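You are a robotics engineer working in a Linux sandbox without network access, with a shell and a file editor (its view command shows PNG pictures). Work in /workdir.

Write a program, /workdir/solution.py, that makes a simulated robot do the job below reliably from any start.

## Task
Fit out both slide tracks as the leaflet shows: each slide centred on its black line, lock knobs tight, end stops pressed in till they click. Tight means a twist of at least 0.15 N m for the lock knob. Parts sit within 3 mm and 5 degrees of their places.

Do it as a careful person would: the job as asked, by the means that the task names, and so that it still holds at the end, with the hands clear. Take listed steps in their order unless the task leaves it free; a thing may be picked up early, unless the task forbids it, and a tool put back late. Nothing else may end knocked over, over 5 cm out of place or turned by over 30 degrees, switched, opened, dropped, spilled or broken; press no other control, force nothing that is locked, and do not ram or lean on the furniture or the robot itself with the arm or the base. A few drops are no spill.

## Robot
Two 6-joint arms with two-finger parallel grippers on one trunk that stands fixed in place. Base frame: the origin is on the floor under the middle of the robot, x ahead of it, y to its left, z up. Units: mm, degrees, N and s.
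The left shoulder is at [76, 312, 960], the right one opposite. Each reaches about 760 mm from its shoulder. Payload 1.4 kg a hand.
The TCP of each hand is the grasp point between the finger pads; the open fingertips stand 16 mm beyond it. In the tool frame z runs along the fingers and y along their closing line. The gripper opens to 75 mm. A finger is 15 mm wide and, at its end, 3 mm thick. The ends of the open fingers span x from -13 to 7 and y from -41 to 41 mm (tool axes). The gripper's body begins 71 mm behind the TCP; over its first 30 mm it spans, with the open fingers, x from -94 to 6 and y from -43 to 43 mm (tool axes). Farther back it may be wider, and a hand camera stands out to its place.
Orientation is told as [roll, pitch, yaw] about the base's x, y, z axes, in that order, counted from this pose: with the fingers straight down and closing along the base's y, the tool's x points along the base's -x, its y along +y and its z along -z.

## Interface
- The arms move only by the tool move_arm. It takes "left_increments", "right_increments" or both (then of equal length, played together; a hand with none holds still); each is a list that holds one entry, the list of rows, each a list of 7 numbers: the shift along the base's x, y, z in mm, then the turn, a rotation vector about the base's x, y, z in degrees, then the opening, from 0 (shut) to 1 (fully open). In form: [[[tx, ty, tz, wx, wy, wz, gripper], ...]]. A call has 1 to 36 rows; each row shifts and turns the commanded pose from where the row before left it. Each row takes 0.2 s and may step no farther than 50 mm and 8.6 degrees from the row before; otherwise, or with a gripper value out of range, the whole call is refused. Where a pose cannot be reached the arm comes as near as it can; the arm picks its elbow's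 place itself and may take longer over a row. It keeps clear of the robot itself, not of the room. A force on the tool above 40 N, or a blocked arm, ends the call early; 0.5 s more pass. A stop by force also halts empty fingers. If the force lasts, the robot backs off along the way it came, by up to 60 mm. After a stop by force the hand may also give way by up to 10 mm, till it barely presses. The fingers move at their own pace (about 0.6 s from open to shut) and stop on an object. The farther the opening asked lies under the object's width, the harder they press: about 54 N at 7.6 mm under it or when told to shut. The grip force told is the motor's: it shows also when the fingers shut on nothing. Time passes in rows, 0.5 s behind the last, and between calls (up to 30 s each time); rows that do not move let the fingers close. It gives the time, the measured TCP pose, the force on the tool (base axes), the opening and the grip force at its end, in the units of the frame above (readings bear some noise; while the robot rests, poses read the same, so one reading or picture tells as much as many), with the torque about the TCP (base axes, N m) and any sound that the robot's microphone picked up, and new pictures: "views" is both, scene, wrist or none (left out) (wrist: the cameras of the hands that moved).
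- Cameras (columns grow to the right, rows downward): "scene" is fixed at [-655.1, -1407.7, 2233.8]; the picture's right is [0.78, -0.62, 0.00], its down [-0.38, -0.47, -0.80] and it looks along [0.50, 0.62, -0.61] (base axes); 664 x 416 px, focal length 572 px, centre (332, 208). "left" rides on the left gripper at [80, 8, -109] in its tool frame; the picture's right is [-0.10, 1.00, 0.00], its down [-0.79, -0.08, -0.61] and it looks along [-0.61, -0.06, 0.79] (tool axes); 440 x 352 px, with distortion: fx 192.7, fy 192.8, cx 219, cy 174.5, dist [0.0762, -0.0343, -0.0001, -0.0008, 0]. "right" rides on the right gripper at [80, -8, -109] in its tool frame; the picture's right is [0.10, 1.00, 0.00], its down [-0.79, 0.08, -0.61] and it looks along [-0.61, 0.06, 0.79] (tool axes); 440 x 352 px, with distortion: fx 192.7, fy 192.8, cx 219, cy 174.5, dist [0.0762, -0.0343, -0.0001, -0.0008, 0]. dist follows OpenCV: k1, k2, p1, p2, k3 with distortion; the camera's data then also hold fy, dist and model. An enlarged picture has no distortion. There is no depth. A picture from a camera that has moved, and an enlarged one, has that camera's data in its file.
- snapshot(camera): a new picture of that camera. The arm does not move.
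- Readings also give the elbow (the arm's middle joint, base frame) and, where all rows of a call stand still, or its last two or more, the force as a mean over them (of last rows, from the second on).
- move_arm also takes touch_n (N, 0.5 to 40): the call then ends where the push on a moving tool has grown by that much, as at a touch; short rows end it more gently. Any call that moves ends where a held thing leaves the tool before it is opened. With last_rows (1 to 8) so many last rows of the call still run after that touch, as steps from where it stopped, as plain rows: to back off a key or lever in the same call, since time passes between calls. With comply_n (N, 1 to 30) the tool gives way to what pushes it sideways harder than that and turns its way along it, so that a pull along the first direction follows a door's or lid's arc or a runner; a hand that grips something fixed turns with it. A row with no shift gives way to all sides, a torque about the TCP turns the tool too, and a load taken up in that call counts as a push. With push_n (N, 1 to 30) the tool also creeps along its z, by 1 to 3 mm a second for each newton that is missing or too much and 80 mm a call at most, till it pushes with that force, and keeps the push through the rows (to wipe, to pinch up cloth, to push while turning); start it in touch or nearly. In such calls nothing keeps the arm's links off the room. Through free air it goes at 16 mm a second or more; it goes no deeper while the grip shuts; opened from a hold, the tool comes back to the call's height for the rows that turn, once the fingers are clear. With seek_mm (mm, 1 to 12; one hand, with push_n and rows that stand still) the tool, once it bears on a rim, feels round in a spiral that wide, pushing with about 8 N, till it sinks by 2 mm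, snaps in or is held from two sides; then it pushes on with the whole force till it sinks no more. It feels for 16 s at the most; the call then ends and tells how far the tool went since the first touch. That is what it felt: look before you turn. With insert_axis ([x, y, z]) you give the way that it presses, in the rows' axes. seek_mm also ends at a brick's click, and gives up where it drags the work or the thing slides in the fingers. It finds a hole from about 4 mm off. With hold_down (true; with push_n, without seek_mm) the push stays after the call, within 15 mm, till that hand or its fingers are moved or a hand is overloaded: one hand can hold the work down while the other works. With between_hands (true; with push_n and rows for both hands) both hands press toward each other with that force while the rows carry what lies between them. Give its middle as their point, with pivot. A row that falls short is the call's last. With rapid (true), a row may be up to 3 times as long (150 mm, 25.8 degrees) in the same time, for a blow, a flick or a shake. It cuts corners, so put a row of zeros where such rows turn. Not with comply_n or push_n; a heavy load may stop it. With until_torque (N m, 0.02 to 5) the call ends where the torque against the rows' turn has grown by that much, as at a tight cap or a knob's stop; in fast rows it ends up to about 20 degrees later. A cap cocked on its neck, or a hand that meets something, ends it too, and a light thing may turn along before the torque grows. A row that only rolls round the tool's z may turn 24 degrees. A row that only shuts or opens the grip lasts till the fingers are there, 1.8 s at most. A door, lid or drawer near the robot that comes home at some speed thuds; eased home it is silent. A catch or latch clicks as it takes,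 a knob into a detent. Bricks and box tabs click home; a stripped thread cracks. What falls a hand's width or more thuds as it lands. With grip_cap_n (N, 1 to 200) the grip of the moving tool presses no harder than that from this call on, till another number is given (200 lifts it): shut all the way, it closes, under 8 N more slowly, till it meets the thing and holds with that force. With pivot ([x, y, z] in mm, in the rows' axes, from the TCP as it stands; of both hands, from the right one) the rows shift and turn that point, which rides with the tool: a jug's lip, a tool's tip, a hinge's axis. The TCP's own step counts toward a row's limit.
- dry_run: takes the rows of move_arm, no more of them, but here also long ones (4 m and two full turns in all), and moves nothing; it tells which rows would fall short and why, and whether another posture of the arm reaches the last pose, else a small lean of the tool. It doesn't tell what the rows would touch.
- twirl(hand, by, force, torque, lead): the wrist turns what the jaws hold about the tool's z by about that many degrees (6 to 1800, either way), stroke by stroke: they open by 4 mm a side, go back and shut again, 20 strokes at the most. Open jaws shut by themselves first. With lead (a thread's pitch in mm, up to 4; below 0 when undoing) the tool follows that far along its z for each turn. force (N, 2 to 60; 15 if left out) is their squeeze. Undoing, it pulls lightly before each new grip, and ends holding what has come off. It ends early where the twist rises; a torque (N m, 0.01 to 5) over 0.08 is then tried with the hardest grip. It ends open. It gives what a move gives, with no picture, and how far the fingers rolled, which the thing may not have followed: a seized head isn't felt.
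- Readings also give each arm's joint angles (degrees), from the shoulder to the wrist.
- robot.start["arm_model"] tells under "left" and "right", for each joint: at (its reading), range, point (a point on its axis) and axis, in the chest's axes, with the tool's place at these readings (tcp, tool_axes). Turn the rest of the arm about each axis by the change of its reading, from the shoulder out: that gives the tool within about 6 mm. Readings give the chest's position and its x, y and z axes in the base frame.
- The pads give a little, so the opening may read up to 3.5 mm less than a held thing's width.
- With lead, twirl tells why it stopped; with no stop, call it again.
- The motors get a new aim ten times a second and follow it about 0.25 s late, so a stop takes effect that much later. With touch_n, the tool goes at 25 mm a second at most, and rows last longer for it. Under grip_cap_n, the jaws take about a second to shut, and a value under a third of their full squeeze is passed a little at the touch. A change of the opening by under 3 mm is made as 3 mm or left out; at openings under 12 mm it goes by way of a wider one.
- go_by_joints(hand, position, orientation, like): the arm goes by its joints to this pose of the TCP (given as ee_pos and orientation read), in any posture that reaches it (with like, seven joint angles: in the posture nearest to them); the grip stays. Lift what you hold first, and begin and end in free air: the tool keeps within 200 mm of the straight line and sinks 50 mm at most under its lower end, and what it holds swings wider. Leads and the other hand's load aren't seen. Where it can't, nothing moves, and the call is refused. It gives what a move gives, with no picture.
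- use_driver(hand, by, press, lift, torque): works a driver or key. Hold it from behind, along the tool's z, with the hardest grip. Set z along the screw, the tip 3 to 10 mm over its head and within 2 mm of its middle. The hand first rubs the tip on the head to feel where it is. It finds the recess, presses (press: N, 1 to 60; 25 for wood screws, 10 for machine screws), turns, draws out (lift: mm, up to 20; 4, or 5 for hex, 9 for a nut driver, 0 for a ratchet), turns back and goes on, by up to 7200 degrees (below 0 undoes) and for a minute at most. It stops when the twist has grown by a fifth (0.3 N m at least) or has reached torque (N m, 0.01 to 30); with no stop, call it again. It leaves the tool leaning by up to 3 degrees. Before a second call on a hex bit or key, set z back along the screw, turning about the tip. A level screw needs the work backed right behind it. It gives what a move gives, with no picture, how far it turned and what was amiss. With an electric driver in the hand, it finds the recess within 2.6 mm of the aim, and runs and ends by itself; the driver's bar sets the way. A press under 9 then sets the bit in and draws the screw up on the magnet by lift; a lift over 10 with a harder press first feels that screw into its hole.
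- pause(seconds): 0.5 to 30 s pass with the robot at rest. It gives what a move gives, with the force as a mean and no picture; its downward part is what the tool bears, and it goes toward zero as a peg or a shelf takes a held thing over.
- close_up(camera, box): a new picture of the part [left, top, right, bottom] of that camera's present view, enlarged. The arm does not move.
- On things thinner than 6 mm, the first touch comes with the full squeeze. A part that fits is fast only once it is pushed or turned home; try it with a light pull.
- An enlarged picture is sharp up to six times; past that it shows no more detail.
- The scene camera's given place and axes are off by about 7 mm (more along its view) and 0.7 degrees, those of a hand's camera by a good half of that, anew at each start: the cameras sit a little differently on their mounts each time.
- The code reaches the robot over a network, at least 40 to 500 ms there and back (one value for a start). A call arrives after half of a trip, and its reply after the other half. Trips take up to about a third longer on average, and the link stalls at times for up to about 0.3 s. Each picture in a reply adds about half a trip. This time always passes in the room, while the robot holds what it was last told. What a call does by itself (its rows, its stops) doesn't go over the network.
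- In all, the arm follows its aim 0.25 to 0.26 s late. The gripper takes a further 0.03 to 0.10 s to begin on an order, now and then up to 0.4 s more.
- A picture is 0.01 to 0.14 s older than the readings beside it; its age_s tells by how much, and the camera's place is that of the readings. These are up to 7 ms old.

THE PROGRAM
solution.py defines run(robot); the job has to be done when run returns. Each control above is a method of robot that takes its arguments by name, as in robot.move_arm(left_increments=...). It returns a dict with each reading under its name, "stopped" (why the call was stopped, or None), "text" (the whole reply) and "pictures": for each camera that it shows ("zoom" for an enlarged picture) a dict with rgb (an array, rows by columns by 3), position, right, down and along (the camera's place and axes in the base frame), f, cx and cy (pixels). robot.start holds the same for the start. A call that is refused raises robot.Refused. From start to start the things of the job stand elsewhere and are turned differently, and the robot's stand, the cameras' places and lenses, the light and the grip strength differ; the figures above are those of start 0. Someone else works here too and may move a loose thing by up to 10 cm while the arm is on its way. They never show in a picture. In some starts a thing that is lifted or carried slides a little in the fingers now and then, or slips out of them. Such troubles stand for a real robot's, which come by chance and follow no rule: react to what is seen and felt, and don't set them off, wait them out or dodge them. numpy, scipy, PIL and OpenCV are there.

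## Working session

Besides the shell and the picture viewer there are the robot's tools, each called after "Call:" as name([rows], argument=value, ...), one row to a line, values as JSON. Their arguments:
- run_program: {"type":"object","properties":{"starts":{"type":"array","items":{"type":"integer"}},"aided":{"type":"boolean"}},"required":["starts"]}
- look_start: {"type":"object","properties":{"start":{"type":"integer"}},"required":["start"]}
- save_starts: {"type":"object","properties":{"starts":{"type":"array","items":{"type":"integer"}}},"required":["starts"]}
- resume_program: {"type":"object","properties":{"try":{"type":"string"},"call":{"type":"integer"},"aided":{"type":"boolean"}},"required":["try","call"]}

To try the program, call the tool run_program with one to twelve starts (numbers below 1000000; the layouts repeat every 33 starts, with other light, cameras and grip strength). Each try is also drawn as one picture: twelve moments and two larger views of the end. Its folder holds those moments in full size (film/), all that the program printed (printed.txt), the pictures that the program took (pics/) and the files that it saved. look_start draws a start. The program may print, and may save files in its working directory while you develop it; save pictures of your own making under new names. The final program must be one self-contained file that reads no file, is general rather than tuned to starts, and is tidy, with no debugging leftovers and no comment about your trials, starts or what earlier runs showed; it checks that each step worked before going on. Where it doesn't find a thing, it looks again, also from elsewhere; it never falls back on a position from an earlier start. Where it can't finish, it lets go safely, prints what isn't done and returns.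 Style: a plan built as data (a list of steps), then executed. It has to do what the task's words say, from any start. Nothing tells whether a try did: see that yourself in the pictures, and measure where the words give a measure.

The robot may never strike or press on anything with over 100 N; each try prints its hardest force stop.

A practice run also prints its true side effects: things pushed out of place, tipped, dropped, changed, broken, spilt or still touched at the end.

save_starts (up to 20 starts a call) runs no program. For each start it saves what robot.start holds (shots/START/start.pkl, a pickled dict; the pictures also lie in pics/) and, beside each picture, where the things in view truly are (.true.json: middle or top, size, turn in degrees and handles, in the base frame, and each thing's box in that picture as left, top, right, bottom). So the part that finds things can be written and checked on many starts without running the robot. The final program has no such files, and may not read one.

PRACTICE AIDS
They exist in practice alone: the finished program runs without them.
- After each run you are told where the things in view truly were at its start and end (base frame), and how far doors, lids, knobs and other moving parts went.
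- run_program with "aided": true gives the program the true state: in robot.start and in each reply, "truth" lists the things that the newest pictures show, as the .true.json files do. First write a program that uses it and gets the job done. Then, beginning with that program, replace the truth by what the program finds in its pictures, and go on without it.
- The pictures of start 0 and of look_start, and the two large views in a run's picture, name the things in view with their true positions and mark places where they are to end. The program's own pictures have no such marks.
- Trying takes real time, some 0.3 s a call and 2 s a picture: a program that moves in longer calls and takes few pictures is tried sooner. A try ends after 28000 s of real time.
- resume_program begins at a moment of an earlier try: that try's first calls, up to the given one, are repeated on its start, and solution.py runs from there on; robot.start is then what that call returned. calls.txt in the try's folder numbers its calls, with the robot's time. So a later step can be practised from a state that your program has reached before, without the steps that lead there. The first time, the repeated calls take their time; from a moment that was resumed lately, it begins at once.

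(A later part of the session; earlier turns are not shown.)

```bash
cd /workdir && cat src/c_models.py src/d_arm.py
```

```text
# ---------------------------------------------------------------- the bench and the parts

BENCH = -12.0
BENCH_LOW, BENCH_HIGH = np.array([-240.0, -640.0]), np.array([335.0, 468.0])
BOARD_HALF = np.array([95.0, 230.0])
TRACK_X, TRACK_TOP, TRACK_END, STOP_Y = 48.0, 12.0, 150.0, 128.0
BOSS = np.array([18.6, 0.0, 31.5])
PIN_TIP = np.array([0.0, 0.0, -35.0])
SIDES = (1, -1)


def board_shape():
    solids, lines = [box(-95, 95, -230, 230, BENCH, 0)], []
    for x in (TRACK_X, -TRACK_X):
        solids += [box(x - 12, x + 12, -141.5, 141.5, 7, TRACK_TOP), plain(box(x - 5, x + 5, -141.5, 141.5, 0, 7))]
        for s in SIDES:
            nose = [(12, 141.5), (9, TRACK_END), (-9, TRACK_END), (-12, 141.5)]
            solids.append(prism([(x + s * across, s * along) for across, along in nose], 7, TRACK_TOP))
            lines += drawn(ring((x, s * STOP_Y, TRACK_TOP), 3.5, count=12), Z)
    for y in (-75, 0, 75):
        lines += drawn([(-91, y - 2, 0), (91, y - 2, 0), (91, y + 2, 0), (-91, y + 2, 0)], Z)
    return Shape(solids, lines, spacing=3.5)


def runner(length):
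    """The C-shaped body that every slide has."""
    return [box(-length, length, -17, 17, 12.8, 18, 0.5)] + [
        solid for s in SIDES for solid in (box(-length, length, s * 12.45, s * 17, 6.2, 12.8, 0.5),
                                           box(-length, length, s * 6.5, s * 17, 0, 6.2, 0.5))]


BOARD = board_shape()
SNAP = Shape(runner(16) + [cylinder(0, 0, 4, 21.8, 25), plain(cylinder(0, 0, 5, 18, 21.8))],
             drawn(ring((0, 0, 18.3), 8.1), Z))
EYE = Shape(runner(16) + [box(-14, 14, -5, 5, 18, 40, 0.5)],
            [edge for s in SIDES for edge in drawn(ring((0, s * 5, 29), 6.7, X, Z), s * Y)])
CAR = Shape(runner(31) + [box(-29.2, -5.4, s * 4.6, s * 9.5, 18, 44.3, 0.5) for s in SIDES]
            + [cylinder(BOSS[0], 0, 7.6, 18, BOSS[2])],
            [edge for s in SIDES for edge in drawn(ring((-17.5, s * 9.5, 33.7), 3.5, X, Z), s * Y)]
            + drawn(ring(BOSS, 4.3), Z))
STOP = Shape([box(-12, 12, -17, 17, 12.3, 23.2, 2)] + [box(-12, 12, s * 12.6, s * 17, 0, 12.3, 0.7) for s in SIDES])
KNOB = Shape([cylinder(0, 0, 12.8, -7, 7), cylinder(0, 0, 6, -23.5, -7), cylinder(0, 0, 3, PIN_TIP[2], -23.5)])

HOOD_FRAME = [box(-168, 142, -624, -509, BENCH, 24), box(-170, 130, -640, -513, BENCH, 176)]
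NEXT_JOB = [box(-240, 335, -900, -624, BENCH, 40), box(60, 335, -900, -690, BENCH, 260)]
SCREW_BOX, WEBBING, KNOB_BLOCK = box(228, 295, -514, -406, BENCH, 30), cylinder(240, 350, 62, BENCH, 14), \
    box(53, 87, 282, 375, BENCH, 5)
FURNITURE = Shape([plain(solid) for solid in HOOD_FRAME + NEXT_JOB + [SCREW_BOX, WEBBING, KNOB_BLOCK]])
ROBOT_DECK = Shape([plain(box(-100, 170, -460, 460, 833, 905))])


def leaflet_shape(margin):
    """The leaning leaflet as a ramp of slabs, with the edges of its face."""
    xs = np.linspace(-96, 37, 14)
    solids = [box(a - margin, 96 + margin, -210 - margin, 210 + margin, 0, (b + 96) * 2) for a, b in zip(xs, xs[1:])]
    return Shape([plain(solid) for solid in solids])


LEAFLET, LEAFLET_ANYWHERE = leaflet_shape(4), leaflet_shape(60)
LEAFLET_FACE = Shape([plain(box(0, 1, 0, 1, -2, -1))],
                     drawn([(-96, -210, 0), (37, -210, 265), (37, 210, 265), (-96, 210, 0)], -X), spacing=6)


# ---------------------------------------------------------------- the gripper, in the tool's axes

OPEN, SHUT = 75.0, -2.1
PAD = np.array([0.0, 0.0, 9.0])
FINGER_SECTIONS = [(16, -7, 2.7), (-12, -30, 7.5), (-45, -58, 21.1), (-60, -94, 28), (-71, -94, 28)]


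def finger_shape(side):
    """One finger with its pad at y = 0, a little oversize. A section is (z, x of its back, thickness)."""
    rings = [[(x, side * y, z + 0.6) for x in (back - 0.6, 7) for y in (-0.6, thick + 0.6)]
             for z, back, thick in FINGER_SECTIONS]
    return Shape([Solid(a + b) for a, b in zip(rings, rings[1:])])


def finger_edges(gap):
    """The fingers' outline as the hand's own camera sees it."""
    lines = [((6, 3.1, 13), (6.1, 7, -9.5)), ((6.1, 8.5, -14.5), (6.4, 19, -40)), ((5.5, 0.9, 16), (5.8, 1.9, 16))]
    if gap > 5:
        lines += [((3, 0.1, 15.7), (-4.6, -0.15, 14.8)), ((-10.2, -0.1, 10.9), (-35.3, 1.05, -18.3))]
    return Shape([plain(box(-91, -90, 0, 1, -91, -90))],
                 [stroke(*(np.add(ends, Y * gap / 2) * [1, s, 1]), X) for ends in lines for s in SIDES], spacing=0.9)


FINGERS = {side: finger_shape(side) for side in SIDES}
PALM = Shape([plain(box(-94, 11, -48, 48, -101, -70)), plain(cylinder(-44, 0, 32, -170, -101))])
TIP_POINTS = np.array([(x, y, z) for z, back, thick in ((16, -6, 2.7), (9, -12, 3.9), (2, -18, 5.1), (-5, -24, 6.3))
                       for x in np.linspace(back, 6, 5) for y in (0, thick)])
FINGER_POINTS = np.array([(x, y, z) for z, back, thick in ((-16, -33, 9), (-30, -45, 15), (-45, -58, 21), (-60, -94, 28))
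                          for x in np.linspace(back, 6, 3 - z // 15) for y in (0, thick)])
PALM_POINTS = np.array(list(itertools.product(np.linspace(-94, 6, 7), np.linspace(-43, 43, 6), (-71, -101))))
BOOM_POINTS = np.linspace((0, 0, -125), (70, 0, -122), 6)
CAMERA_POINTS = np.array([(88, 8, -119), (88, -8, -119)])


def gripper(gap):
    return [(FINGERS[s], pose(Y * s * gap / 2)) for s in SIDES] + [(PALM, pose())]


class Terrain:
    """The height of everything on the bench, on a grid."""

    CELL, CORNER, SIZE = 2.0, np.array([-640.0, -900.0]), np.array([560, 820])

    def __init__(self, placed):
        self.maps = {0: np.full(self.SIZE, BENCH, np.float32)}
        bodies = [apply(frame, solid.corners) for shape, frame in placed for solid in shape.solids]
        for corners in sorted(bodies, key=lambda corners: corners[:, 2].max()):
            cells = ((corners[:, :2] - self.CORNER) / self.CELL * 16)[:, ::-1].astype(np.int32)
            cv2.fillConvexPoly(self.maps[0], cv2.convexHull(np.ascontiguousarray(cells)), float(corners[:, 2].max()), shift=4)

    def height(self, points, radius=0):
        """The greatest height within the radius of each point."""
        if radius not in self.maps:
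            size = 2 * int(radius / self.CELL) + 1
            kernel = cv2.getStructuringElement(cv2.MORPH_ELLIPSE if radius < 20 else cv2.MORPH_RECT, (size, size))
            self.maps[radius] = cv2.dilate(self.maps[0], kernel)
        cells = np.clip(((points[..., :2] - self.CORNER) / self.CELL + 0.5).astype(int), 0, self.SIZE - 1)
        return self.maps[radius][cells[..., 0], cells[..., 1]]

    def headroom(self, points, radius, margin=0):
        """How far balls of that radius (last but one axis) could sink, keeping a margin to the sides."""
        return (points[..., 2] - radius - self.height(points, radius + margin)).min(-1)


# ---------------------------------------------------------------- one arm: its errors, its moves and its camera

class Trouble(Exception):
    """Something went other than planned; a new look may mend it."""


JOINT_LAG = np.array([0.3, 0.7, 0.55, 0.35, 0.4, 0.4])
ERROR_SIZES = np.array([2.0] * 6 + [30.0] * 3 + [1.5, 1.5, 4.0] + [1.0] * 3 + [0.4] * 3)
POSE_NOISE = spread(0.5, 0.1)


def camera_pose(picture):
    left, _, right = np.linalg.svd(np.array([picture["right"], picture["down"], picture["along"]]).T)
    return pose(picture["position"], left @ right)


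def rows_through(aims, pace, grip):
    """The rows of move_arm that lead through these joint angles, at most pace mm each."""
    rows = []
    for start, end in zip(aims, aims[1:]):
        count = int(np.abs(end - start).max() // 8) + 1
        while np.abs(end - start).max() > 1e-6:
            tools = link_frames(np.linspace(start, end, count + 1))[-1]
            steps = np.array([difference(a, b) for a, b in zip(tools, tools[1:])])
            excess = max(norm(steps[:, :3], axis=1).max() / pace, norm(steps[:, 3:], axis=1).max() / min(8.2, pace / 3))
            if excess <= 1:
                rows += [step + [grip] for step in steps.tolist()]
                break
            count = max(count + 1, int(count * excess))
    return rows


class Arm:
    def __init__(self, robot, hand):
        self.robot, self.hand = robot, hand
        self.side = 1 if hand == "left" else -1
        self.read(robot.start)
        self.told_mount = inv(SHOULDER[hand] @ link_frames(self.joints)[-1]) @ camera_pose(robot.start["pictures"][hand])
        self.mount = self.told_mount
        self.base, self.errors, self.mend, self.sightings = SHOULDER[hand], np.zeros(18), pose(), []
        self.aim, self.in_step = self.joints, False
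        self.lag = np.array([JOINT_LAG, -JOINT_LAG])
        self.opening = OPEN

    def read(self, reply):
        turned = Rotation.from_euler("xyz", reply[self.hand + "_orientation"], degrees=True).as_matrix()
        self.joints = joints_for(inv(SHOULDER[self.hand]) @ pose(reply[self.hand + "_ee_pos"], turned) @ TOOL_DOWN)
        self.gap = reply[self.hand + "_finger_gap"]
        self.reply = reply

    # Where the arm truly is. Its errors are six joint offsets, a step of its base and a step of its tool;
    # the mend is what the latest look showed beyond these.

    def frames(self, joints, errors=None):
        base, errors = (self.mend @ self.base, self.errors) if errors is None else (self.base, errors)
        frames = [nudged(base, errors[6:12]) @ frame for frame in link_frames(joints + errors[:6])]
        return frames[:-1] + [nudged(frames[-1], errors[12:])]

    @property
    def tool(self):
        return self.frames(self.joints)[-1]

    @property
    def camera(self):
        return self.tool @ self.mount

    def solve(self, tools):
        base = nudged(self.mend @ self.base, self.errors[6:12])
        return joints_for(inv(base) @ tools @ inv(nudged(pose(), self.errors[12:]))) - self.errors[:6]

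    def strain(self, joints):
        """A cost for being near a joint's limit or full stretch; infinite where there is no room to work."""
        room = np.minimum(joints - JOINT_LOW, JOINT_HIGH - joints).min(-1)
        bend = joints[..., 2] - ELBOW_BEND + min(self.errors[2], 0)
        cost = np.maximum(12 - room, 0) * 0.15 + np.maximum(50 - bend, 0) ** 2 / 300 + np.maximum(bend - 125, 0) * 0.1
        return np.where((room > 3) & (bend > 14), cost, np.inf)

    def headroom(self, terrain, joints, gaps, load=None, margin=0):
        """How far the arm could sink from each of these postures, with the load's points (tool axes) in the hand."""
        frames = self.frames(joints)
        tool = frames[-1]
        aside = (tool[:, :3, 1] * np.reshape(gaps, (-1, 1)) / 2)[:, None]
        groups = [(apply(tool, points * [1, s, 1]) + s * aside, radius)
                  for points, radius in ((TIP_POINTS, 2), (FINGER_POINTS, 6)) for s in SIDES]
        groups += [(apply(tool, PALM_POINTS), 8), (apply(tool, BOOM_POINTS), 12), (apply(tool, CAMERA_POINTS), 18),
                   (apply(frames[5], [(0, 0, 50), (0, 0, 0)]), 36), (apply(frames[3], [(0, 0, 0), (70, 0, 73)]), 44),
                   (apply(frames[2], [(0, 0, 130), (0, 0, 190)]), 44)]
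        if load is not None:
            groups.append((apply(tool, load), 2))
        return np.min([terrain.headroom(points, radius, margin) for points, radius in groups], axis=0)

    # Learning the errors from pictures.

    def learn(self):
        """Fits the errors to all sightings: (joints, the camera's pose as seen, its covariance)."""
        joints = np.array([sighting[0] for sighting in self.sightings])
        back = inv(np.array([sighting[1] for sighting in self.sightings]))
        weights = np.linalg.cholesky(inv(np.array([sighting[2] for sighting in self.sightings]) + POSE_NOISE))

        def misses(errors):
            change = back @ self.frames(joints, errors)[-1] @ self.mount
            steps = np.hstack([change[:, :3, 3], Rotation.from_matrix(change[:, :3, :3]).as_rotvec(degrees=True)])
            return np.einsum("nij,ni->nj", weights, steps)

        for _ in range(4):
            miss = misses(self.errors)
            trust = np.repeat(1 / (1 + (miss ** 2).sum(1) / 25), 6)
            slope = np.array([(misses(self.errors + 0.01 * step) - miss).ravel() / 0.01 for step in np.eye(18)])
            self.information = (slope * trust) @ slope.T + np.diag(ERROR_SIZES ** -2)
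            self.errors = self.errors - np.linalg.solve(
                self.information, (slope * trust) @ miss.ravel() + self.errors / ERROR_SIZES ** 2)
        self.mend = pose()

    def doubt(self):
        """The covariance of the camera's present pose, in its own axes."""
        cameras = [self.frames(self.joints, self.errors + 0.01 * step)[-1] @ self.mount for step in np.eye(19, 18)]
        slope = np.array([offset(cameras[-1], camera) / 0.01 for camera in cameras[:-1]])
        return slope.T @ inv(self.information) @ slope + POSE_NOISE

    def find_fingers(self):
        """Finds how the camera sits on the gripper from the outline of the open and the shut fingers."""
        anchor, covariance = inv(self.told_mount), spread(4, 0.35)
        frame = anchor
        for gap in (SHUT, OPEN):
            self.grip(max(gap, 0))
            view, edges = self.picture((120, 110, 320, 270), covered=False), finger_edges(gap)
            if gap == SHUT:
                frame = view.best_swing(edges, frame, 30)[0] @ frame
            fit = fit_shape([view], edges, frame, covariance, (10, 7, 4, 2, 2), anchor)
            if fit.score < 0.55:
                return False
            anchor = frame = fit.frame
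            covariance = inv(inv(covariance) + fit.information) + spread(0.1, 0.02)
        self.mount = inv(frame)
        return True

    def picture(self, area=FULL_PICTURE, covered=True):
        picture = self.robot.close_up(camera=self.hand, box=[float(edge) for edge in area])["pictures"]["zoom"]
        self.joints = joints_for(inv(SHOULDER[self.hand]) @ camera_pose(picture) @ inv(self.told_mount))
        return View(picture, [(shape, inv(self.mount) @ frame) for shape, frame in gripper(self.gap) if covered])

    def close_up(self, point, radius):
        """A picture of what lies within the radius of a point."""
        x, y, depth = apply(inv(self.camera), point)
        depth = max(depth, 40.0)
        half = np.clip(193 * radius * math.hypot(x, y, depth) / depth ** 2, 30, 176) * np.array([1.25, 1])
        middle = np.clip(np.array([x, y]) / depth * 193 + (219, 174.5), half, FULL_PICTURE[2:] - half)
        return self.picture([*(middle - half), *(middle + half)])

    # Moving. Each joint comes to rest short of its aim, so the aims lie that much beyond the goals.

    def send(self, rows, **options):
        for first in range(0, len(rows), 36):
            reply = self.robot.move_arm(**{self.hand + "_increments": [rows[first:first + 36]]}, **options)
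            self.read(reply)
            if reply["stopped"] or any("out of reach" in key for key in reply):
                self.aim, self.in_step = self.joints, False
                return False
        return True

    def still(self, count=1):
        return [[0.0] * 6 + [self.opening / OPEN]] * count

    def grip(self, opening, **options):
        self.opening = float(np.clip(opening, 0, OPEN))
        return self.send(self.still(2), **options)

    def get_in_step(self):
        """After a call that ended early the robot's aim is unknown; this sets it anew. The hand must be in free air."""
        if not self.in_step:
            tool = SHOULDER[self.hand] @ link_frames(self.joints)[-1] @ TOOL_DOWN
            turned = Rotation.from_matrix(tool[:3, :3]).as_euler("xyz", degrees=True)
            self.aim, self.in_step = self.joints, True
            self.read(self.robot.go_by_joints(hand=self.hand, position=tool[:3, 3].tolist(), orientation=turned.tolist(),
                                              like=list(self.reply[self.hand + "_joint angles"])))

    def drive(self, path, pace=40.0, free=True, **options):
        """Goes through a list of postures. In free air, what it misses the last one by improves the next aims."""
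        if not np.isfinite(path).all():
            raise Trouble("a place is out of reach")
        aims, here = [self.aim], self.joints
        for goal in path:
            way = np.clip((goal - here) / 0.12, -1, 1)
            lag = np.where(way > 0, self.lag[0], self.lag[1]) * np.abs(way)
            if np.abs(here + lag - aims[-1]).max() > 0.3 and np.abs(goal - here).max() > 0.6:
                aims.append(here + lag)
            aims.append(goal + lag)
            here = goal
        aims = np.clip(aims, JOINT_LOW + [0, 0, 16, 0, 0, 0], JOINT_HIGH)
        rows = rows_through(aims, pace, self.opening / OPEN)
        if rows and norm(rows[-1][:3]) > 8:
            rows[-1:] = [[share * step for step in rows[-1][:6]] + rows[-1][6:] for share in (0.7, 0.3)]
        self.aim = aims[-1]
        if not self.send(rows + self.still(), **options):
            return False
        if free:
            self.lag += 0.6 * (here - self.joints) * np.array([way > 0.5, way < -0.5])
            self.lag = np.clip(self.lag, -4 * JOINT_LAG, 4 * JOINT_LAG)
        return True

    def glide(self, goal, pace=15.0, free=True, **options):
        """Takes the tool to a pose in a straight line."""
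        start = self.tool
        step = difference(start, goal)
        shares = np.linspace(0, 1, int(max(norm(step[:3]) / 30, norm(step[3:]) / 8)) + 2)[1:]
        tools = np.array([pose(start[:3, 3] + s * step[:3], rot(s * step[3:]) @ start[:3, :3]) for s in shares])
        if not self.drive(self.solve(tools), pace, free, **options):
            raise Trouble(f"the {self.hand} arm was stopped: {self.reply['stopped'] or 'out of reach'}")

    def settle(self, goal, tolerance, point=PAD, tries=6):
        """Glides to a pose and corrects till a point of the tool is within the tolerance (per axis) of its place."""
        for _ in range(tries):
            self.glide(goal)
            if (np.abs(apply(goal, point) - apply(self.tool, point)) <= tolerance).all():
                return True
        return False
```

```bash
cd /workdir && cat src/e_bench.py exp/dev.py exp/s1.py build.sh
```

```text
# ---------------------------------------------------------------- the kinds of part

def resting(shape, frame):
    """The pose, turned like the frame, in which the shape lies on the plane z = 0 with its middle over the origin."""
    middle = apply(frame, shape.middle)
    return pose([-middle[0], -middle[1], -apply(frame, shape.corners)[:, 2].min()]) @ frame


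@dataclass(eq=False)
class Kind:
    """Period: the turn about z that leaves it the same. A hold: (closing direction, width, point, cost)."""
    name: str
    shape: Shape
    colour: str
    count: int
    period: int
    holds: list
    tilts: tuple = (0,)

    def rests(self, tumbled):
        if not tumbled:
            return [resting(self.shape, turn(1, tilt)) for tilt in self.tilts]
        tips = [turn(0, 90), turn(0, -90), turn(1, 90), turn(1, -90), turn(0, 180)]
        return [resting(self.shape, tip) for tip in (tips[-1:] if self.shape is KNOB else tips)]


SLIDE_HOLDS = [(0, 32, (0, 0, 14.5), 0.3), (90, 34, (0, 0, 12), 0)]
EYE_HOLDS = SLIDE_HOLDS + [(0, 28, (0, 0, 32), 0.8), (90, 10, (0, 0, 33), 1.0)]
END_STOP = Kind("end stop", STOP, "yellow", 4, 180, [(0, 24, (0, 0, 21), 0.5), (0, 24, (0, 0, 16), 0), (90, 34, (0, 0, 15), 0)])
SNAP_SLIDE = Kind("snap slide", SNAP, "pale", 2, 180, SLIDE_HOLDS)
HINGE_CAR = Kind("hinge car", CAR, "pale", 2, 360, [(0, 62, (0, 0, 14.5), 0.6), (90, 34, (-3, 0, 12), 0)])
RED_EYE = Kind("red eye slide", EYE, "red", 1, 180, EYE_HOLDS)
GREEN_EYE = Kind("green eye slide", EYE, "green", 1, 180, EYE_HOLDS)
LOCK_KNOB = Kind("lock knob", KNOB, "black", 2, 360, [(90, 25.6, (0, 0, 0), 0)], tilts=(90, 72))
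KINDS = [END_STOP, SNAP_SLIDE, HINGE_CAR, RED_EYE, GREEN_EYE, LOCK_KNOB]


@dataclass(eq=False)
class Part:
    """Track: the x of the track that it has been put on, if any."""
    kind: Kind
    frame: np.ndarray
    track: float = None

    @property
    def middle(self):
        return apply(self.frame, self.kind.shape.middle)


def floor_at(point):
    return 0.0 if (np.abs(point[:2]) < BOARD_HALF).all() else BENCH


def squared_up(kind, frame):
    """A fitted pose without what is only noise: a slight tilt, or a knob's turn about its own axis."""
    rotation = frame[:3, :3]
    if kind is LOCK_KNOB:
        if abs(rotation[2, 2]) > 0.97:
            return pose(frame[:3, 3], turn(1, 0 if rotation[2, 2] > 0 else 180)[:3, :3])
        level = unit(np.cross(Z, rotation[:, 2]))
        return pose(frame[:3, 3], np.column_stack([np.cross(level, rotation[:, 2]), level, rotation[:, 2]]))
    up = rotation[:, np.abs(rotation[2]).argmax()]
    if abs(up[2]) < math.cos(math.radians(4)):
        return frame
    middle = apply(frame, kind.shape.middle)
    return pose(middle, turn_between(up * np.sign(up[2]), Z) @ rotation) @ pose(-kind.shape.middle)


# ---------------------------------------------------------------- the bench as far as it is known

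FIRST_LOOKS = [(-20, 5, 85, 80, 0, -20), (-42, 5, 85, 80, 0, -20), (5, 10, 80, 80, 0, 0), (-30, 0, 85, 70, 0, 0)]
TUCKED = np.array([45.0, -10, 110, 70, 0, 0])
BENCH_CELLS = np.array([(x, y, BENCH + 15) for x in range(-220, 300, 40) for y in range(-490, 460, 40)], float)


def mirrored(arm, joints):
    """A posture of the left arm, for either arm."""
    return np.multiply(joints, [arm.side, 1, 1, 1, arm.side, arm.side]).astype(float)


class Bench:
    def __init__(self, robot):
        self.arms = [Arm(robot, "right"), Arm(robot, "left")]
        self.busy = None
        self.parts = []
        self.leaflet, self.leaflet_merit = (LEAFLET_ANYWHERE, pose([226, 0, BENCH])), 0.0
        self.deck = None
        self.random = np.random.default_rng(0)

    def placed(self, without=()):
        return [(part.kind.shape, part.frame) for part in self.parts if part not in without]

    def terrain(self, without=()):
        return Terrain([(BOARD, pose()), (FURNITURE, pose()), self.leaflet, (ROBOT_DECK, self.deck)] + self.placed(without))

    def covers(self, arm, without=(), near=None):
        """The parts that may hide something from the camera, in its axes."""
        others = [part for part in self.parts if part not in without and (near is None or norm(part.middle - near) < 130)]
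        return [(part.kind.shape, inv(arm.camera) @ part.frame) for part in others]

    # Getting about.

    def lifted(self, arm, joints, level):
        """The posture with the tool raised to a level, leaning or drawn in only as far as it must be."""
        tool = arm.frames(joints)[-1]
        rise = level - tool[2, 3]
        if rise < 5:
            return joints
        outward = unit((tool[:3, 3] - arm.base[:3, 3]) * [1, 1, 0])
        choices = arm.solve(np.array([
            pose(tool[:3, 3] + rise * (Z - inward * outward), rot(np.cross(outward, Z) * lean) @ tool[:3, :3])
            for inward in (0, 0.3, 0.7) for lean in (0, 5, 10, 17, 25, 35)]))
        return choices[np.isfinite(arm.strain(choices)).argmax()]

    def travel(self, arm, goal, held=None, margin=12):
        """Moves an arm to a posture, over everything in its way. Held: the part in its hand and its pose there."""
        self.give_way_to(arm)
        arm.get_in_step()
        terrain = self.terrain(held[:1] if held else ())
        load = apply(held[1], held[0].kind.shape.corners) if held else None
        gap = max(arm.gap, arm.opening)

        def room(start, end, sideways):
            postures = np.linspace(start, end, int(np.abs(end - start).max() / 1.2) + 2)
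            return arm.headroom(terrain, postures, gap, load, sideways).min()

        heights = [arm.frames(joints)[-1][2, 3] for joints in (arm.joints, goal)]
        levels = [min(heights)] + [max(heights) + rise for rise in (0, 25, 50, 80, 120, 170)]
        for tuck, level in itertools.product((False, True), levels):
            up, over = self.lifted(arm, arm.joints, level), self.lifted(arm, goal, level)
            way = [up] + [np.r_[end[0], TUCKED[1:5], end[5]] for end in (up, over) if tuck] + [over]
            if np.isfinite(way).all() and all(room(a, b, margin) > margin for a, b in zip(way, way[1:])) and all(
                    room(end, top, 0) >= min(room(end, end, 0), 0) - 1 for end, top in ((arm.joints, up), (goal, over))):
                break
        else:
            raise Trouble(f"the {arm.hand} arm has no free way")
        path = [joints for joints in way if joints is not arm.joints and joints is not goal] + [goal]
        if not arm.drive(path, pace=30 if held else 45):
            raise Trouble(f"the {arm.hand} arm was stopped on its way: {arm.reply['stopped'] or 'out of reach'}")

    def give_way_to(self, arm):
        """Parks the other arm, if it was the last to work."""
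        if self.busy not in (None, arm):
            self.travel(self.busy, mirrored(self.busy, TUCKED))
        self.busy = arm

    def outlooks(self, arm, lowest, margin):
        """Many different postures above the bench from which the hand's camera can look."""
        joints = self.random.uniform((-75, -10, 45, 135, -22, -85), (75, 60, 120, 185, 22, 85), (6000, 6))
        joints[:, 3] -= joints[:, 1] + joints[:, 2]
        heights = arm.frames(joints)[-1][:, 2, 3]
        joints = joints[(arm.strain(joints) < 1) & (heights > lowest) & (heights < lowest + 110)]
        return joints[arm.headroom(self.terrain(), joints, 0, margin=margin) > margin]

    def in_sight(self, arm, joints, points, farthest):
        """Which points the camera has before it, beside the shut fingers, in each of these postures."""
        seen = apply(inv(arm.frames(joints)[-1] @ arm.mount), points)
        u, v = (seen[..., :2] / np.maximum(seen[..., 2:], 1)).transpose(2, 0, 1)
        beside = v < -0.2 + 0.9 * np.minimum(np.abs(u), 0.6)
        return beside & (np.abs(u) < 0.95) & (v > -0.82) & (norm(seen, axis=-1) < farthest)

    # Finding the board, and with it the arms' errors.

    def find_board(self, arm):
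        """Seeks the board with nothing known of the arm but its readings, and makes the board the origin."""
        for posture in FIRST_LOOKS:
            arm.get_in_step()
            arm.drive([mirrored(arm, posture)])
            if not arm.find_fingers():
                continue
            arm.grip(0)
            view, fits = arm.picture(), []
            for x, y, yaw in itertools.product((380, 470, 560), range(-240, 241, 80), (-7, 0, 7)):
                guess = inv(arm.camera) @ pose([x, y, 750], rot(Z * yaw))
                swing, score = view.best_swing(BOARD, guess, 28)
                fits.append(Fit(swing @ guess, score))
            fits = [fit_shape([view], BOARD, fit.frame, spread(25, 4), (10, 8, 6, 4, 3, 2))
                    for fit in sorted(fits, key=lambda fit: -fit.score)[:6]]
            fit = self.fit_board([view], max(fits, key=lambda fit: fit.merit).frame, spread(12, 3), True)
            if fit.score > 0.6 and fit.count > 600:
                board = arm.camera @ fit.frame
                self.deck = inv(pose(board[:3, 3], rot(Z * heading(board[:3, 0]))))
                arm.base = self.deck @ SHOULDER[arm.hand]
                self.note(arm, fit)
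                return view, fit
        raise Trouble(f"the {arm.hand} hand's camera does not find the board")

    def fit_board(self, views, guess, covariance, search, covers=()):
        """The board's pose in the camera; a search also starts from poses scattered about the guess."""
        if not search:
            return fit_shape(views, BOARD, guess, covariance, (6, 4, 2, 2), covers=covers)
        starts = [guess] + [nudged(guess, step) for step in self.random.multivariate_normal(np.zeros(6), covariance, 24)]
        swings = [views[0].best_swing(BOARD, start, 24, covers) + (start,) for start in starts]
        fits = [fit_shape(views, BOARD, swing @ start, 4 * covariance, (8, 6, 4, 3, 2), guess, covers)
                for swing, _, start in sorted(swings, key=lambda item: -item[1])[:4]]
        return max(fits, key=lambda fit: fit.merit)

    def note(self, arm, fit):
        """Takes a fit of the board as the arm's present place, and learns from it."""
        arm.sightings.append((arm.joints, inv(fit.frame), carried(fit.frame, inv(fit.information + inv(spread(30, 10))))))
        arm.learn()
        expected = inv(arm.camera)
        prior = inv(carried(inv(expected), 2 * POSE_NOISE))
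        step = np.linalg.solve(fit.information + prior, fit.information @ offset(expected, fit.frame))
        arm.mend = inv(nudged(pose(), step))

    def see_board(self, arm, views, covers=()):
        """Fits the board in pictures just taken and corrects the arm by it. None where it does not show well."""
        guess = inv(arm.camera)
        covariance = carried(arm.camera, 2 * arm.doubt())
        covers = self.covers(arm) + list(covers)
        fit = self.fit_board(views, guess, 4 * covariance, len(arm.sightings) < 5, covers)
        if fit.score < 0.62:
            fit = max(fit, self.fit_board(views, guess, 9 * covariance, True, covers), key=lambda fit: fit.merit)
        if fit.score < 0.52 or fit.count < 150:
            return None
        self.note(arm, fit)
        return fit

    def calibrate(self, arm):
        """Looks at the board from postures as unlike as possible, which tells the arm's errors."""
        self.give_way_to(arm)
        view, fit = self.find_board(arm)
        seen, visited = [(arm.joints, view, fit)], [arm.joints]
        for _ in range(14):
            lowest, margin = (170, 50) if len(seen) < 3 else (85, 26)
            joints = self.outlooks(arm, lowest, margin)
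            shares = self.in_sight(arm, joints, BOARD.points[::12], 470).mean(1)
            joints = joints[shares >= min(0.55, 0.8 * shares.max())]
            novelty = norm((joints[:, None] - visited) * [1.5, 1, 1, 1, 1, 0.5], axis=2).min(1)
            self.travel(arm, joints[novelty.argmax()], margin=margin - 10)
            view = arm.picture()
            visited.append(arm.joints)
            fit = self.see_board(arm, [view])
            if fit:
                seen.append((arm.joints, view, fit))
                self.see_leaflet(arm, view)
            if len(seen) == 8:
                break
        if len(seen) < 5:
            raise Trouble(f"the {arm.hand} hand's camera sees the board too seldom")
        for index, (joints, view, fit) in enumerate(seen):
            again = self.fit_board([view], inv(arm.frames(joints, arm.errors)[-1] @ arm.mount), spread(5, 1), False)
            if again.merit > fit.merit:
                arm.sightings[index] = (joints, inv(again.frame), arm.sightings[index][2])
        arm.learn()

    def see_leaflet(self, arm, view):
        """Keeps the best fit so far of the leaflet, which stands close behind the board."""
        back = inv(arm.camera)
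        if view.shows(apply(back @ pose([226, 0, BENCH]), LEAFLET_FACE.points)).mean() < 0.4:
            return
        guesses = [back @ pose([x, y, BENCH], rot(Z * yaw))
                   for x, y, yaw in itertools.product((205, 225, 245), range(-60, 61, 15), (-5, 0, 5))]
        for guess in sorted(guesses, key=lambda guess: -view.best_swing(LEAFLET_FACE, guess, 1)[1])[:4]:
            fit = fit_shape([view], LEAFLET_FACE, guess, spread((15, 15, 1), (0.3, 0.3, 4)), (6, 4, 2))
            if fit.score > 0.55 and fit.merit > self.leaflet_merit:
                self.leaflet, self.leaflet_merit = (LEAFLET, arm.camera @ fit.frame), fit.merit

    # Finding the parts.

    def missing(self):
        return [kind for kind in KINDS if sum(part.kind is kind for part in self.parts) < kind.count]

    def match(self, arm, view, kind, guesses, reach, without=(), sink=2.0):
        """The best fit of a part near these poses, each shifted level by up to reach mm. Its frame is the board's."""
        camera, shape = arm.camera, kind.shape
        near = apply(guesses[0], shape.middle)
        covers = self.covers(arm, without, near)
        covers += [(thing, inv(camera) @ frame) for thing, frame in [(FURNITURE, pose()), (BOARD, pose()), self.leaflet]]
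        starts = []
        for guess in guesses:
            ray = apply(guess, shape.middle) - camera[:3, 3]
            swing, score = view.best_swing(shape, inv(camera) @ guess, reach * view.f / norm(ray), covers)
            swung = (camera @ swing @ inv(camera))[:3, :3] @ ray
            level = swung * ray[2] / swung[2] if swung[2] < -0.2 * norm(ray) else swung
            starts.append((score, pose(level - ray) @ guess))
        best = Fit(guesses[0])
        for _, start in sorted(starts, key=lambda item: -item[0])[:4]:
            covariance = spread((8, 8, sink), (5, 5, 12) if kind is LOCK_KNOB else (0.5, 0.5, 12), start[:3, :3].T)
            fit = fit_shape([view], shape, inv(camera) @ start, covariance, covers=covers)
            mask = view.silhouette([(shape, fit.frame)]) & ~view.silhouette(view.covers)
            if fit.count > 40 and fit.merit > best.merit and view.colour_share(mask, kind.colour) > 0.5:
                best = Fit(camera @ fit.frame, fit.score, fit.count, fit.information)
        return best

    def oddities(self, arm, view):
        """Places on the bench where a picture has edges that nothing known explains, the clearest first."""
        back = inv(arm.camera)
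        known = [(shape, back @ frame) for shape, frame in self.placed() + [(FURNITURE, pose()), self.leaflet]]
        explained = view.silhouette(known + view.covers)
        rim = np.concatenate([np.linspace((x, -640, BENCH), (x, BENCH_HIGH[1], BENCH), 600) for x in (BENCH_LOW[0], BENCH_HIGH[0])]
                             + [np.linspace((BENCH_LOW[0], BENCH_HIGH[1], BENCH), (*BENCH_HIGH, BENCH), 300)])
        rim = apply(back, rim)
        lines = np.vstack([view.outline(BOARD, back)[1], view.project(rim[view.shows(rim)])]).round().astype(int)
        explained[lines[:, 1], lines[:, 0]] = 1
        explained = cv2.dilate(explained, np.ones((5, 5), np.uint8))
        clear = np.clip((view.slope / view.grain - 3) / 5, 0, 1).astype(np.float32) * (1 - explained)
        axes = [np.arange(low, high, 4.0) for low, high in zip(BENCH_LOW, BENCH_HIGH)]
        cells = np.stack(np.meshgrid(*axes, [BENCH + 16], indexing="ij"), -1)[:, :, 0]
        seen = apply(back, cells.reshape(-1, 3)).reshape(cells.shape)
        top = cv2.remap(clear, view.project(seen).astype(np.float32), None, cv2.INTER_LINEAR)
        top = cv2.GaussianBlur(top * (norm(seen, axis=2) < 560) * (seen[..., 2] > 30), (0, 0), 3.2)
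        peaks = (top == cv2.dilate(top, np.ones((13, 13), np.uint8))) & (top > 0.14)
        return cells[peaks][np.argsort(-top[peaks])]

    def identify(self, arm, place, tumbled):
        """Takes a close look at a place and enters the missing part that lies there, if any."""
        view = arm.close_up(place, 55)
        around = view.silhouette([(Shape([plain(box(-16, 16, -16, 16, -12, 12))]), inv(arm.camera) @ pose(place))])
        fits = {}
        for kind in self.missing():
            if view.colour_share(around, kind.colour) > 0.08:
                rests = kind.rests(False) + (kind.rests(True) if tumbled else [])
                guesses = [pose([*place[:2], floor_at(place)]) @ turn(2, yaw) @ rest
                           for rest in rests for yaw in range(0, kind.period, 15)]
                fits[kind] = self.match(arm, view, kind, guesses, 24)
        kind = max(fits, key=lambda kind: fits[kind].merit, default=None)
        if kind and fits[kind].score > 0.56:
            part = Part(kind, squared_up(kind, fits[kind].frame))
            if all(norm(part.middle - other.middle) > 24 for other in self.parts):
                self.parts.append(part)
                return part
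        return None

    def scan(self, arm, tried, tumbled=False, near=None):
        """Enters the missing parts that a wide picture from here shows. Tried: places that need no second look."""
        view = arm.picture()
        self.see_board(arm, [view])
        places = list(self.oddities(arm, view))
        if near is not None:
            places.sort(key=lambda place: norm(place - near))
        for place in places[:12]:
            taken = [part.middle for part in self.parts] + tried
            if self.missing() and all(norm((place - other)[:2]) > 28 for other in taken):
                if not self.identify(arm, place, tumbled):
                    tried.append(place)
        return view.shows(apply(inv(arm.camera), BENCH_CELLS))

    def survey(self, arm, tumbled=False, looks=4):
        """Looks over the arm's side of the bench till nothing is missing."""
        unseen = (BENCH_CELLS[:, 1] * arm.side > -60) & (self.terrain().height(BENCH_CELLS) < 20)
        tried = []
        for _ in range(looks):
            if not self.missing() or unseen.sum() < 4:
                return
            joints = self.outlooks(arm, 130, 20)
            sights = self.in_sight(arm, joints, BENCH_CELLS, 450)
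            best = (sights & unseen).sum(1).argmax()
            self.give_way_to(arm)
            arm.opening = 0.0
            self.travel(arm, joints[best])
            unseen &= ~(self.scan(arm, tried, tumbled) & sights[best])


# ======================= development wrapper =======================
import pickle, time, os, functools, traceback, sys
np.set_printoptions(precision=2, suppress=True, linewidth=220)
_LOG = open('dev.txt', 'w'); _T0 = time.time(); _DEPTH = [0]
def L(*a):
    print(f'{_REC.n:4d} ' + ' ' * _DEPTH[0], *a, file=_LOG, flush=True)
class Rec:
    def __init__(s): s.n = 0; s.robot = None
    def attach(s, robot):
        s.robot = robot; s.start = robot.start; s.Refused = robot.Refused; s.f = open('calls.pkl', 'wb'); s.truth = robot.start.get('truth')
        s.dump('start', {}, robot.start); return s
    def dump(s, name, kw, rep):
        r = dict(rep)
        if 'pictures' in r: r['pictures'] = {k: {**p, 'rgb': cv2.imencode('.png', np.ascontiguousarray(p['rgb']), [cv2.IMWRITE_PNG_COMPRESSION, 1])[1]} for k, p in r['pictures'].items()}
        pickle.dump((s.n, name, kw, r), s.f); s.f.flush()
    def __getattr__(s, name):
        fn = getattr(s.robot, name)
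        def call(**kw):
            try: rep = fn(**kw)
            except s.Refused as e:
                L('REFUSED', name, e); raise
            s.n += 1; s.dump(name, kw, rep); s.truth = rep.get('truth', s.truth)
            odd = {k: v for k, v in rep.items() if not k.startswith(('left_', 'right_', 'chest', 'left joints', 'right joints')) and k not in ('text', 'time_s', 'pictures', 'truth') and v is not None}
            if odd: L('>>', name, odd)
            return rep
        return call
_REC = Rec()
def _s(v):
    if isinstance(v, Fit): return f'Fit({v.score:.2f},{v.count},{_s(v.frame)})'
    if isinstance(v, Part): return f'<{v.kind.name} {_s(v.frame)}>'
    if isinstance(v, Kind): return v.name
    if isinstance(v, Arm): return v.hand
    if isinstance(v, np.ndarray):
        if v.shape == (4, 4): return f'{v[:3, 3].round(1)}{rotvec(v).round(1)}'
        return str(v.round(1)) if v.size <= 8 else f'arr{v.shape}'
    if isinstance(v, (list, tuple)): return '(' + ','.join(_s(x) for x in v[:4]) + (f',..{len(v)}' if len(v) > 4 else '') + ')'
    if isinstance(v, float): return f'{v:.2f}'
    if isinstance(v, (int, str, bool, np.bool_)) or v is None: return str(v)
    return type(v).__name__
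def trace(cls, name, enter=False, post=None, args=True):
    fn = getattr(cls, name)
    @functools.wraps(fn)
    def w(self, *a, **k):
        head = name + (' ' + ' '.join(_s(x) for x in a) + ''.join(f' {n}={_s(x)}' for n, x in k.items()) if args else '')
        if enter: L(head + ' {', f'[real {time.time() - _T0:.0f}]')
        _DEPTH[0] += 1
        try: r = fn(self, *a, **k)
        except Exception as e:
            _DEPTH[0] -= 1; L(name, 'RAISED', repr(e)); raise
        _DEPTH[0] -= 1
        L('}' if enter else head, '->', _s(r), post(self, r, *a, **k) if post else '')
        return r
    setattr(cls, name, w)
def _drive(s, r, path, *a, **k):
    return f"{s.hand[0]} t{s.reply['time_s']} n{len(path)} q{s.joints.round(0)} dq{s.joints - path[-1]} dp{(s.tool[:3, 3] - s.frames(path[-1])[-1][:3, 3]).round(1)} at{s.tool[:3, 3].round(1)} F{s.reply[s.hand + '_contact_force']} gap{s.gap}"
trace(Arm, 'drive', post=_drive, args=False)
trace(Arm, 'grip', post=lambda s, r, *a, **k: f"gap {s.gap} force {s.reply[s.hand + '_finger_force']} at{s.tool[:3, 3].round(1)}")
trace(Arm, 'find_fingers', post=lambda s, r: offset(s.told_mount, s.mount))
trace(Bench, 'note', post=lambda s, r, arm, fit: f'mend at tool {difference(inv(arm.mend) @ arm.tool, arm.tool)}')
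trace(Bench, 'see_leaflet', args=False, post=lambda s, r, *a: f'{s.leaflet_merit:.2f} {_s(s.leaflet[1])}')
trace(Bench, 'calibrate', True, post=lambda s, r, arm: f'{arm.errors} deck {_s(inv(s.deck))}')
trace(Bench, 'match', args=False, post=lambda s, r, arm, view, kind, *a, **k: kind.name)
trace(Bench, 'identify'); trace(Bench, 'survey', True)
def run(robot):
    b=Bench(_REC.attach(robot))
    try:
        for arm in b.arms:
            b.calibrate(arm); b.survey(arm)
    except Exception: L(traceback.format_exc())
    print('missing',[k.name for k in b.missing()],'real',round(time.time()-_T0))
    pickle.dump(([(p.kind.name,p.frame,p.middle) for p in b.parts],b.leaflet[1]),open('parts.pkl','wb'))
#!/bin/bash
# build.sh [exp files...] : no args = final program
cd /workdir; cat src/[a-z]_*.py $(for f in "$@"; do echo exp/$f.py; done) > solution.py; python -c "import solution" && wc -l solution.py; rm -rf __pycache__
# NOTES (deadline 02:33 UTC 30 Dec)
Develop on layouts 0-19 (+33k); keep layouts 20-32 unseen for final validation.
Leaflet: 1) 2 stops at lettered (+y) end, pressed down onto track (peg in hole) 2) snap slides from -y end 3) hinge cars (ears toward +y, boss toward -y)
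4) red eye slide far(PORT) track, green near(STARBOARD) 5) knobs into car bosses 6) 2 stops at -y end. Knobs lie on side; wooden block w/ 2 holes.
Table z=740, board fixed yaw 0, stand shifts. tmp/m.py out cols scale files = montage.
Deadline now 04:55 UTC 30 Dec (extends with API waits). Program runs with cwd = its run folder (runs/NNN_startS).
src/geom.py (FK/IK ok), src/vision.py (Shape/View/fit_shape edge fitter works). tmp/lib.py offline helpers (draw, mont, bundle), tmp/lg.py shots().
Unreachable rows reset the commanded pose -> check IK always. J4 limit 88 limits vertical tool when high.
Pose error = joint offsets + base shift(5-10mm)/tilt(1deg) + cam mount (+backlash .1deg); residual .7mm/.1deg.
Board frame (centre top, z=752): x+-95,y+-230,th12; tracks x=+-48 hw12 z7..12, taper from y141.5 to 150 (hw 9), web hw3 at nose; holes y+-128 r3.5; lines y=-75,0,75 hw2 x+-91; screws (+-83,+-218) r4
slides: L16(hinge31) w17 lips 0..6.2 (inner 6.5) slot to 12.8 (hw12.45) roof 18; snap stud r4 z22-25 cone r8; eye lug +-14x+-5 to z40 hole z29 r6.7; hinge ears x-29.2..-5.4 y4.6..9.5 z44 (hole x-17.5 z33.7 r3.5) boss x18.6 r7.6 z31.5 chamfer r4.3
stop: x+-12,y+-17, legs inner 12.6 to z12.3, roof 23 (round 2), peg below. knob: pin r3 z0-12, shank r6 ->28, head r12.8 ->42. block 32x90x16 holes +-29 at board+(70,330)
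=> slide standing on board can be pushed on rail.
```

```bash
cd /workdir && cat runs/008_start1/dev.txt | sed -n 200,300p | cut -c1-170; ls runs/008_start1; python - <<'E'
import pickle,numpy as np
np.set_printoptions(precision=1,suppress=True)
t=pickle.load(open('tmp/truth.pkl','rb'))[1]
for x in t: print({k:v for k,v in x.items() if k!='box'})
p,l=pickle.load(open('runs/008_start1/parts.pkl','rb'))
for n,f,m in p: print(n,m+[560,-50,752],np.degrees(np.arctan2(f[1,0],f[0,0])).round(1))
E
```

```text
  84    >> close_up {'5.03 times; it has an f, cx and cy of its own': ''}
  84   identify left [24. 40.  4.] False -> None 
  85    >> close_up {'3.55 times; it has an f, cx and cy of its own': ''}
  85   identify left [-180.  464.    4.] False -> None 
  86    >> close_up {'4.74 times; it has an f, cx and cy of its own': ''}
  86   identify left [-88. 184.   4.] False -> None 
  87    >> close_up {'3.32 times; it has an f, cx and cy of its own': ''}
  87   identify left [-68. -36.   4.] False -> None 
  88    >> close_up {'4.07 times; it has an f, cx and cy of its own': ''}
  88   identify left [-68.  40.   4.] False -> None 
  89   drive -> True l t199.5 n1 q[ 3. 34. 82. 33. 20.  9.] dq[-0.15 -0.08 -0.22  0.99 -0.37 -0.1 ] dp[-2.8 -0.4  0.5] at[ -5.  323.3 141.9] F[3.0, 0.4, 0.2] gap0.0
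  90   >> close_up {'1.00 times; it has an f, cx and cy of its own': ''}
  90   note left Fit(0.81,857,[-267.2 -146.3  312. ][-89.1 -73.  -34.3]) -> None mend at tool [-0.14 -0.83 -0.58  0.01  0.1  -0.02]
  91    >> close_up {'4.94 times; it has an f, cx and cy of its own': ''}
  91   identify left [136. 308.   4.] False -> None 
  92    >> close_up {'2.37 times; it has an f, cx and cy of its own': ''}
  92   identify left [-56. 152.   4.] False -> None 
  93    >> close_up {'4.11 times; it has an f, cx and cy of its own': ''}
  93   identify left [ 28. 100.   4.] False -> None 
  94    >> close_up {'3.00 times; it has an f, cx and cy of its own': ''}
  94   identify left [ 32. 344.   4.] False -> None 
  95    >> close_up {'4.67 times; it has an f, cx and cy of its own': ''}
  95   identify left [ 80. 216.   4.] False -> None 
  96   drive -> True l t207.4 n1 q[-25.  24.  90.  65.   2. -15.] dq[ 0.04  0.23 -0.43  0.46 -0.09  0.1 ] dp[0.3 0.5 0.7] at[-202.   202.8  164.8] F[2.0, -0.1, 0.8] gap0.
  97   >> close_up {'1.00 times; it has an f, cx and cy of its own': ''}
  97   note left Fit(0.83,784,[-147.3  107.   405. ][-119.2  -93.3  -26.5]) -> None mend at tool [ 2.11 -0.36  1.27 -0.15 -0.38  0.14]
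  98    >> close_up {'4.78 times; it has an f, cx and cy of its own': ''}
  98    match -> Fit(0.00,0,[-100.  292.  -12.][0. 0. 0.]) end stop
  98   identify left [-100.  292.    4.] False -> None 
  99    >> close_up {'4.74 times; it has an f, cx and cy of its own': ''}
  99    match -> Fit(0.00,0,[-32. 368. -12.][0. 0. 0.]) end stop
  99   identify left [-32. 368.   4.] False -> None 
 100    >> close_up {'5.19 times; it has an f, cx and cy of its own': ''}
 100   identify left [ -72. -108.    4.] False -> None 
 101    >> close_up {'5.07 times; it has an f, cx and cy of its own': ''}
 101   identify left [ 48. 400.   4.] False -> None 
 102    >> close_up {'4.75 times; it has an f, cx and cy of its own': ''}
 102    match -> Fit(0.85,169,[-139.4  145.8  -10.4][ -0.2   0.3 139.8]) end stop
 102   identify left [-168.  140.    4.] False -> None 
 102  } -> None 
calls.pkl
calls.txt
dev.txt
film
film.png
parts.pkl
pics
printed.txt
solution.py
{'name': 'snap slide', 'centre': [353.0, -298.0, 752.0], 'size': [32.0, 34.0, 25.0], 'yaw': -95.0, 'tilt': 0, 'foot_top_z': [740.0, 765.0]}
{'name': 'hinge car', 'centre': [391.0, -221.0, 762.0], 'size': [62.0, 34.0, 44.0], 'yaw': 42.0, 'tilt': 0, 'foot_top_z': [740.0, 784.0]}
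{'name': 'eye slide', 'centre': [528.0, -456.0, 760.0], 'size': [32.0, 34.0, 40.0], 'yaw': -33.0, 'tilt': 0, 'foot_top_z': [740.0, 780.0]}
{'name': 'snap slide', 'centre': [414.0, -460.0, 752.0], 'size': [32.0, 34.0, 25.0], 'yaw': -140.0, 'tilt': 0, 'foot_top_z': [740.0, 765.0]}
{'name': 'hinge car', 'centre': [405.0, -379.0, 762.0], 'size': [62.0, 34.0, 44.0], 'yaw': 22.0, 'tilt': 0, 'foot_top_z': [740.0, 784.0]}
{'name': 'eye slide', 'centre': [636.0, -348.0, 760.0], 'size': [32.0, 34.0, 40.0], 'yaw': -76.0, 'tilt': 0, 'foot_top_z': [740.0, 780.0]}
{'name': 'lock knob', 'centre': [637.0, 364.0, 752.0], 'size': [26.0, 26.0, 42.0], 'yaw': 74.0, 'tilt': 90, 'foot_top_z': [735.0, 769.0]}
{'name': 'lock knob', 'centre': [693.0, 260.0, 752.0], 'size': [26.0, 26.0, 42.0], 'yaw': 75.0, 'tilt': 90, 'foot_top_z': [735.0, 769.0]}
{'name': 'end stop', 'centre': [422.0, 96.0, 751.0], 'size': [24.0, 34.0, 23.0], 'yaw': 139.0, 'tilt': 0, 'foot_top_z': [740.0, 763.0]}
{'name': 'end stop', 'centre': [490.0, 256.0, 751.0], 'size': [24.0, 34.0, 23.0], 'yaw': -148.0, 'tilt': 0, 'foot_top_z': [740.0, 763.0]}
{'name': 'end stop', 'centre': [548.0, 230.0, 751.0], 'size': [24.0, 34.0, 23.0], 'yaw': 146.0, 'tilt': 0, 'foot_top_z': [740.0, 763.0]}
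{'name': 'end stop', 'centre': [558.0, 335.0, 751.0], 'size': [24.0, 34.0, 23.0], 'yaw': -123.0, 'tilt': 0, 'foot_top_z': [740.0, 763.0]}
{'name': 'hood bow', 'centre': [540.0, -579.0, 836.0], 'size': [288.0, 28.0, 176.0], 'yaw': 0.0, 'tilt': 0, 'foot_top_z': [748.0, 924.0]}
{'name': 'hood bow', 'centre': [540.0, -651.0, 836.0], 'size': [288.0, 28.0, 176.0], 'yaw': 0.0, 'tilt': 0, 'foot_top_z': [748.0, 924.0]}
{'name': 'thumb nut', 'centre': [378.0, -800.0, 750.0], 'size': [24.0, 24.0, 20.0], 'yaw': -90.0, 'tilt': 0, 'foot_top_z': [740.0, 760.0]}
{'name': 'slide track leaflet', 'centre': [779.0, -39.0, 873.0], 'size': [420.0, 193.0, 265.0], 'yaw': -89.0, 'tilt': 0, 'foot_top_z': [740.0, 1005.0]}
{'name': 'teak pad', 'centre': [540.0, -720.0, 750.0], 'size': [36.0, 264.0, 20.0], 'yaw': -90.0, 'tilt': 0, 'foot_top_z': [740.0, 760.0]}
red eye slide [ 636.4 -348.   759. ] 103.6
green eye slide [ 528.4 -455.8  758.6] 147.1
hinge car [ 405.  -379.1  761.4] 22.5
hinge car [ 391.2 -220.6  761.8] 42.6
snap slide [ 414.3 -459.3  752.1] 40.1
lock knob [602.6  84.9 761.8] -104.3
end stop [422.2  97.7 751.4] 139.2
snap slide [ 352.3 -297.9  753. ] 84.4
end stop [558.1 337.2 751.7] 56.8
lock knob [638.1 367.1 751.6] -17.4
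end stop [489.9 256.9 752.1] 31.5
```

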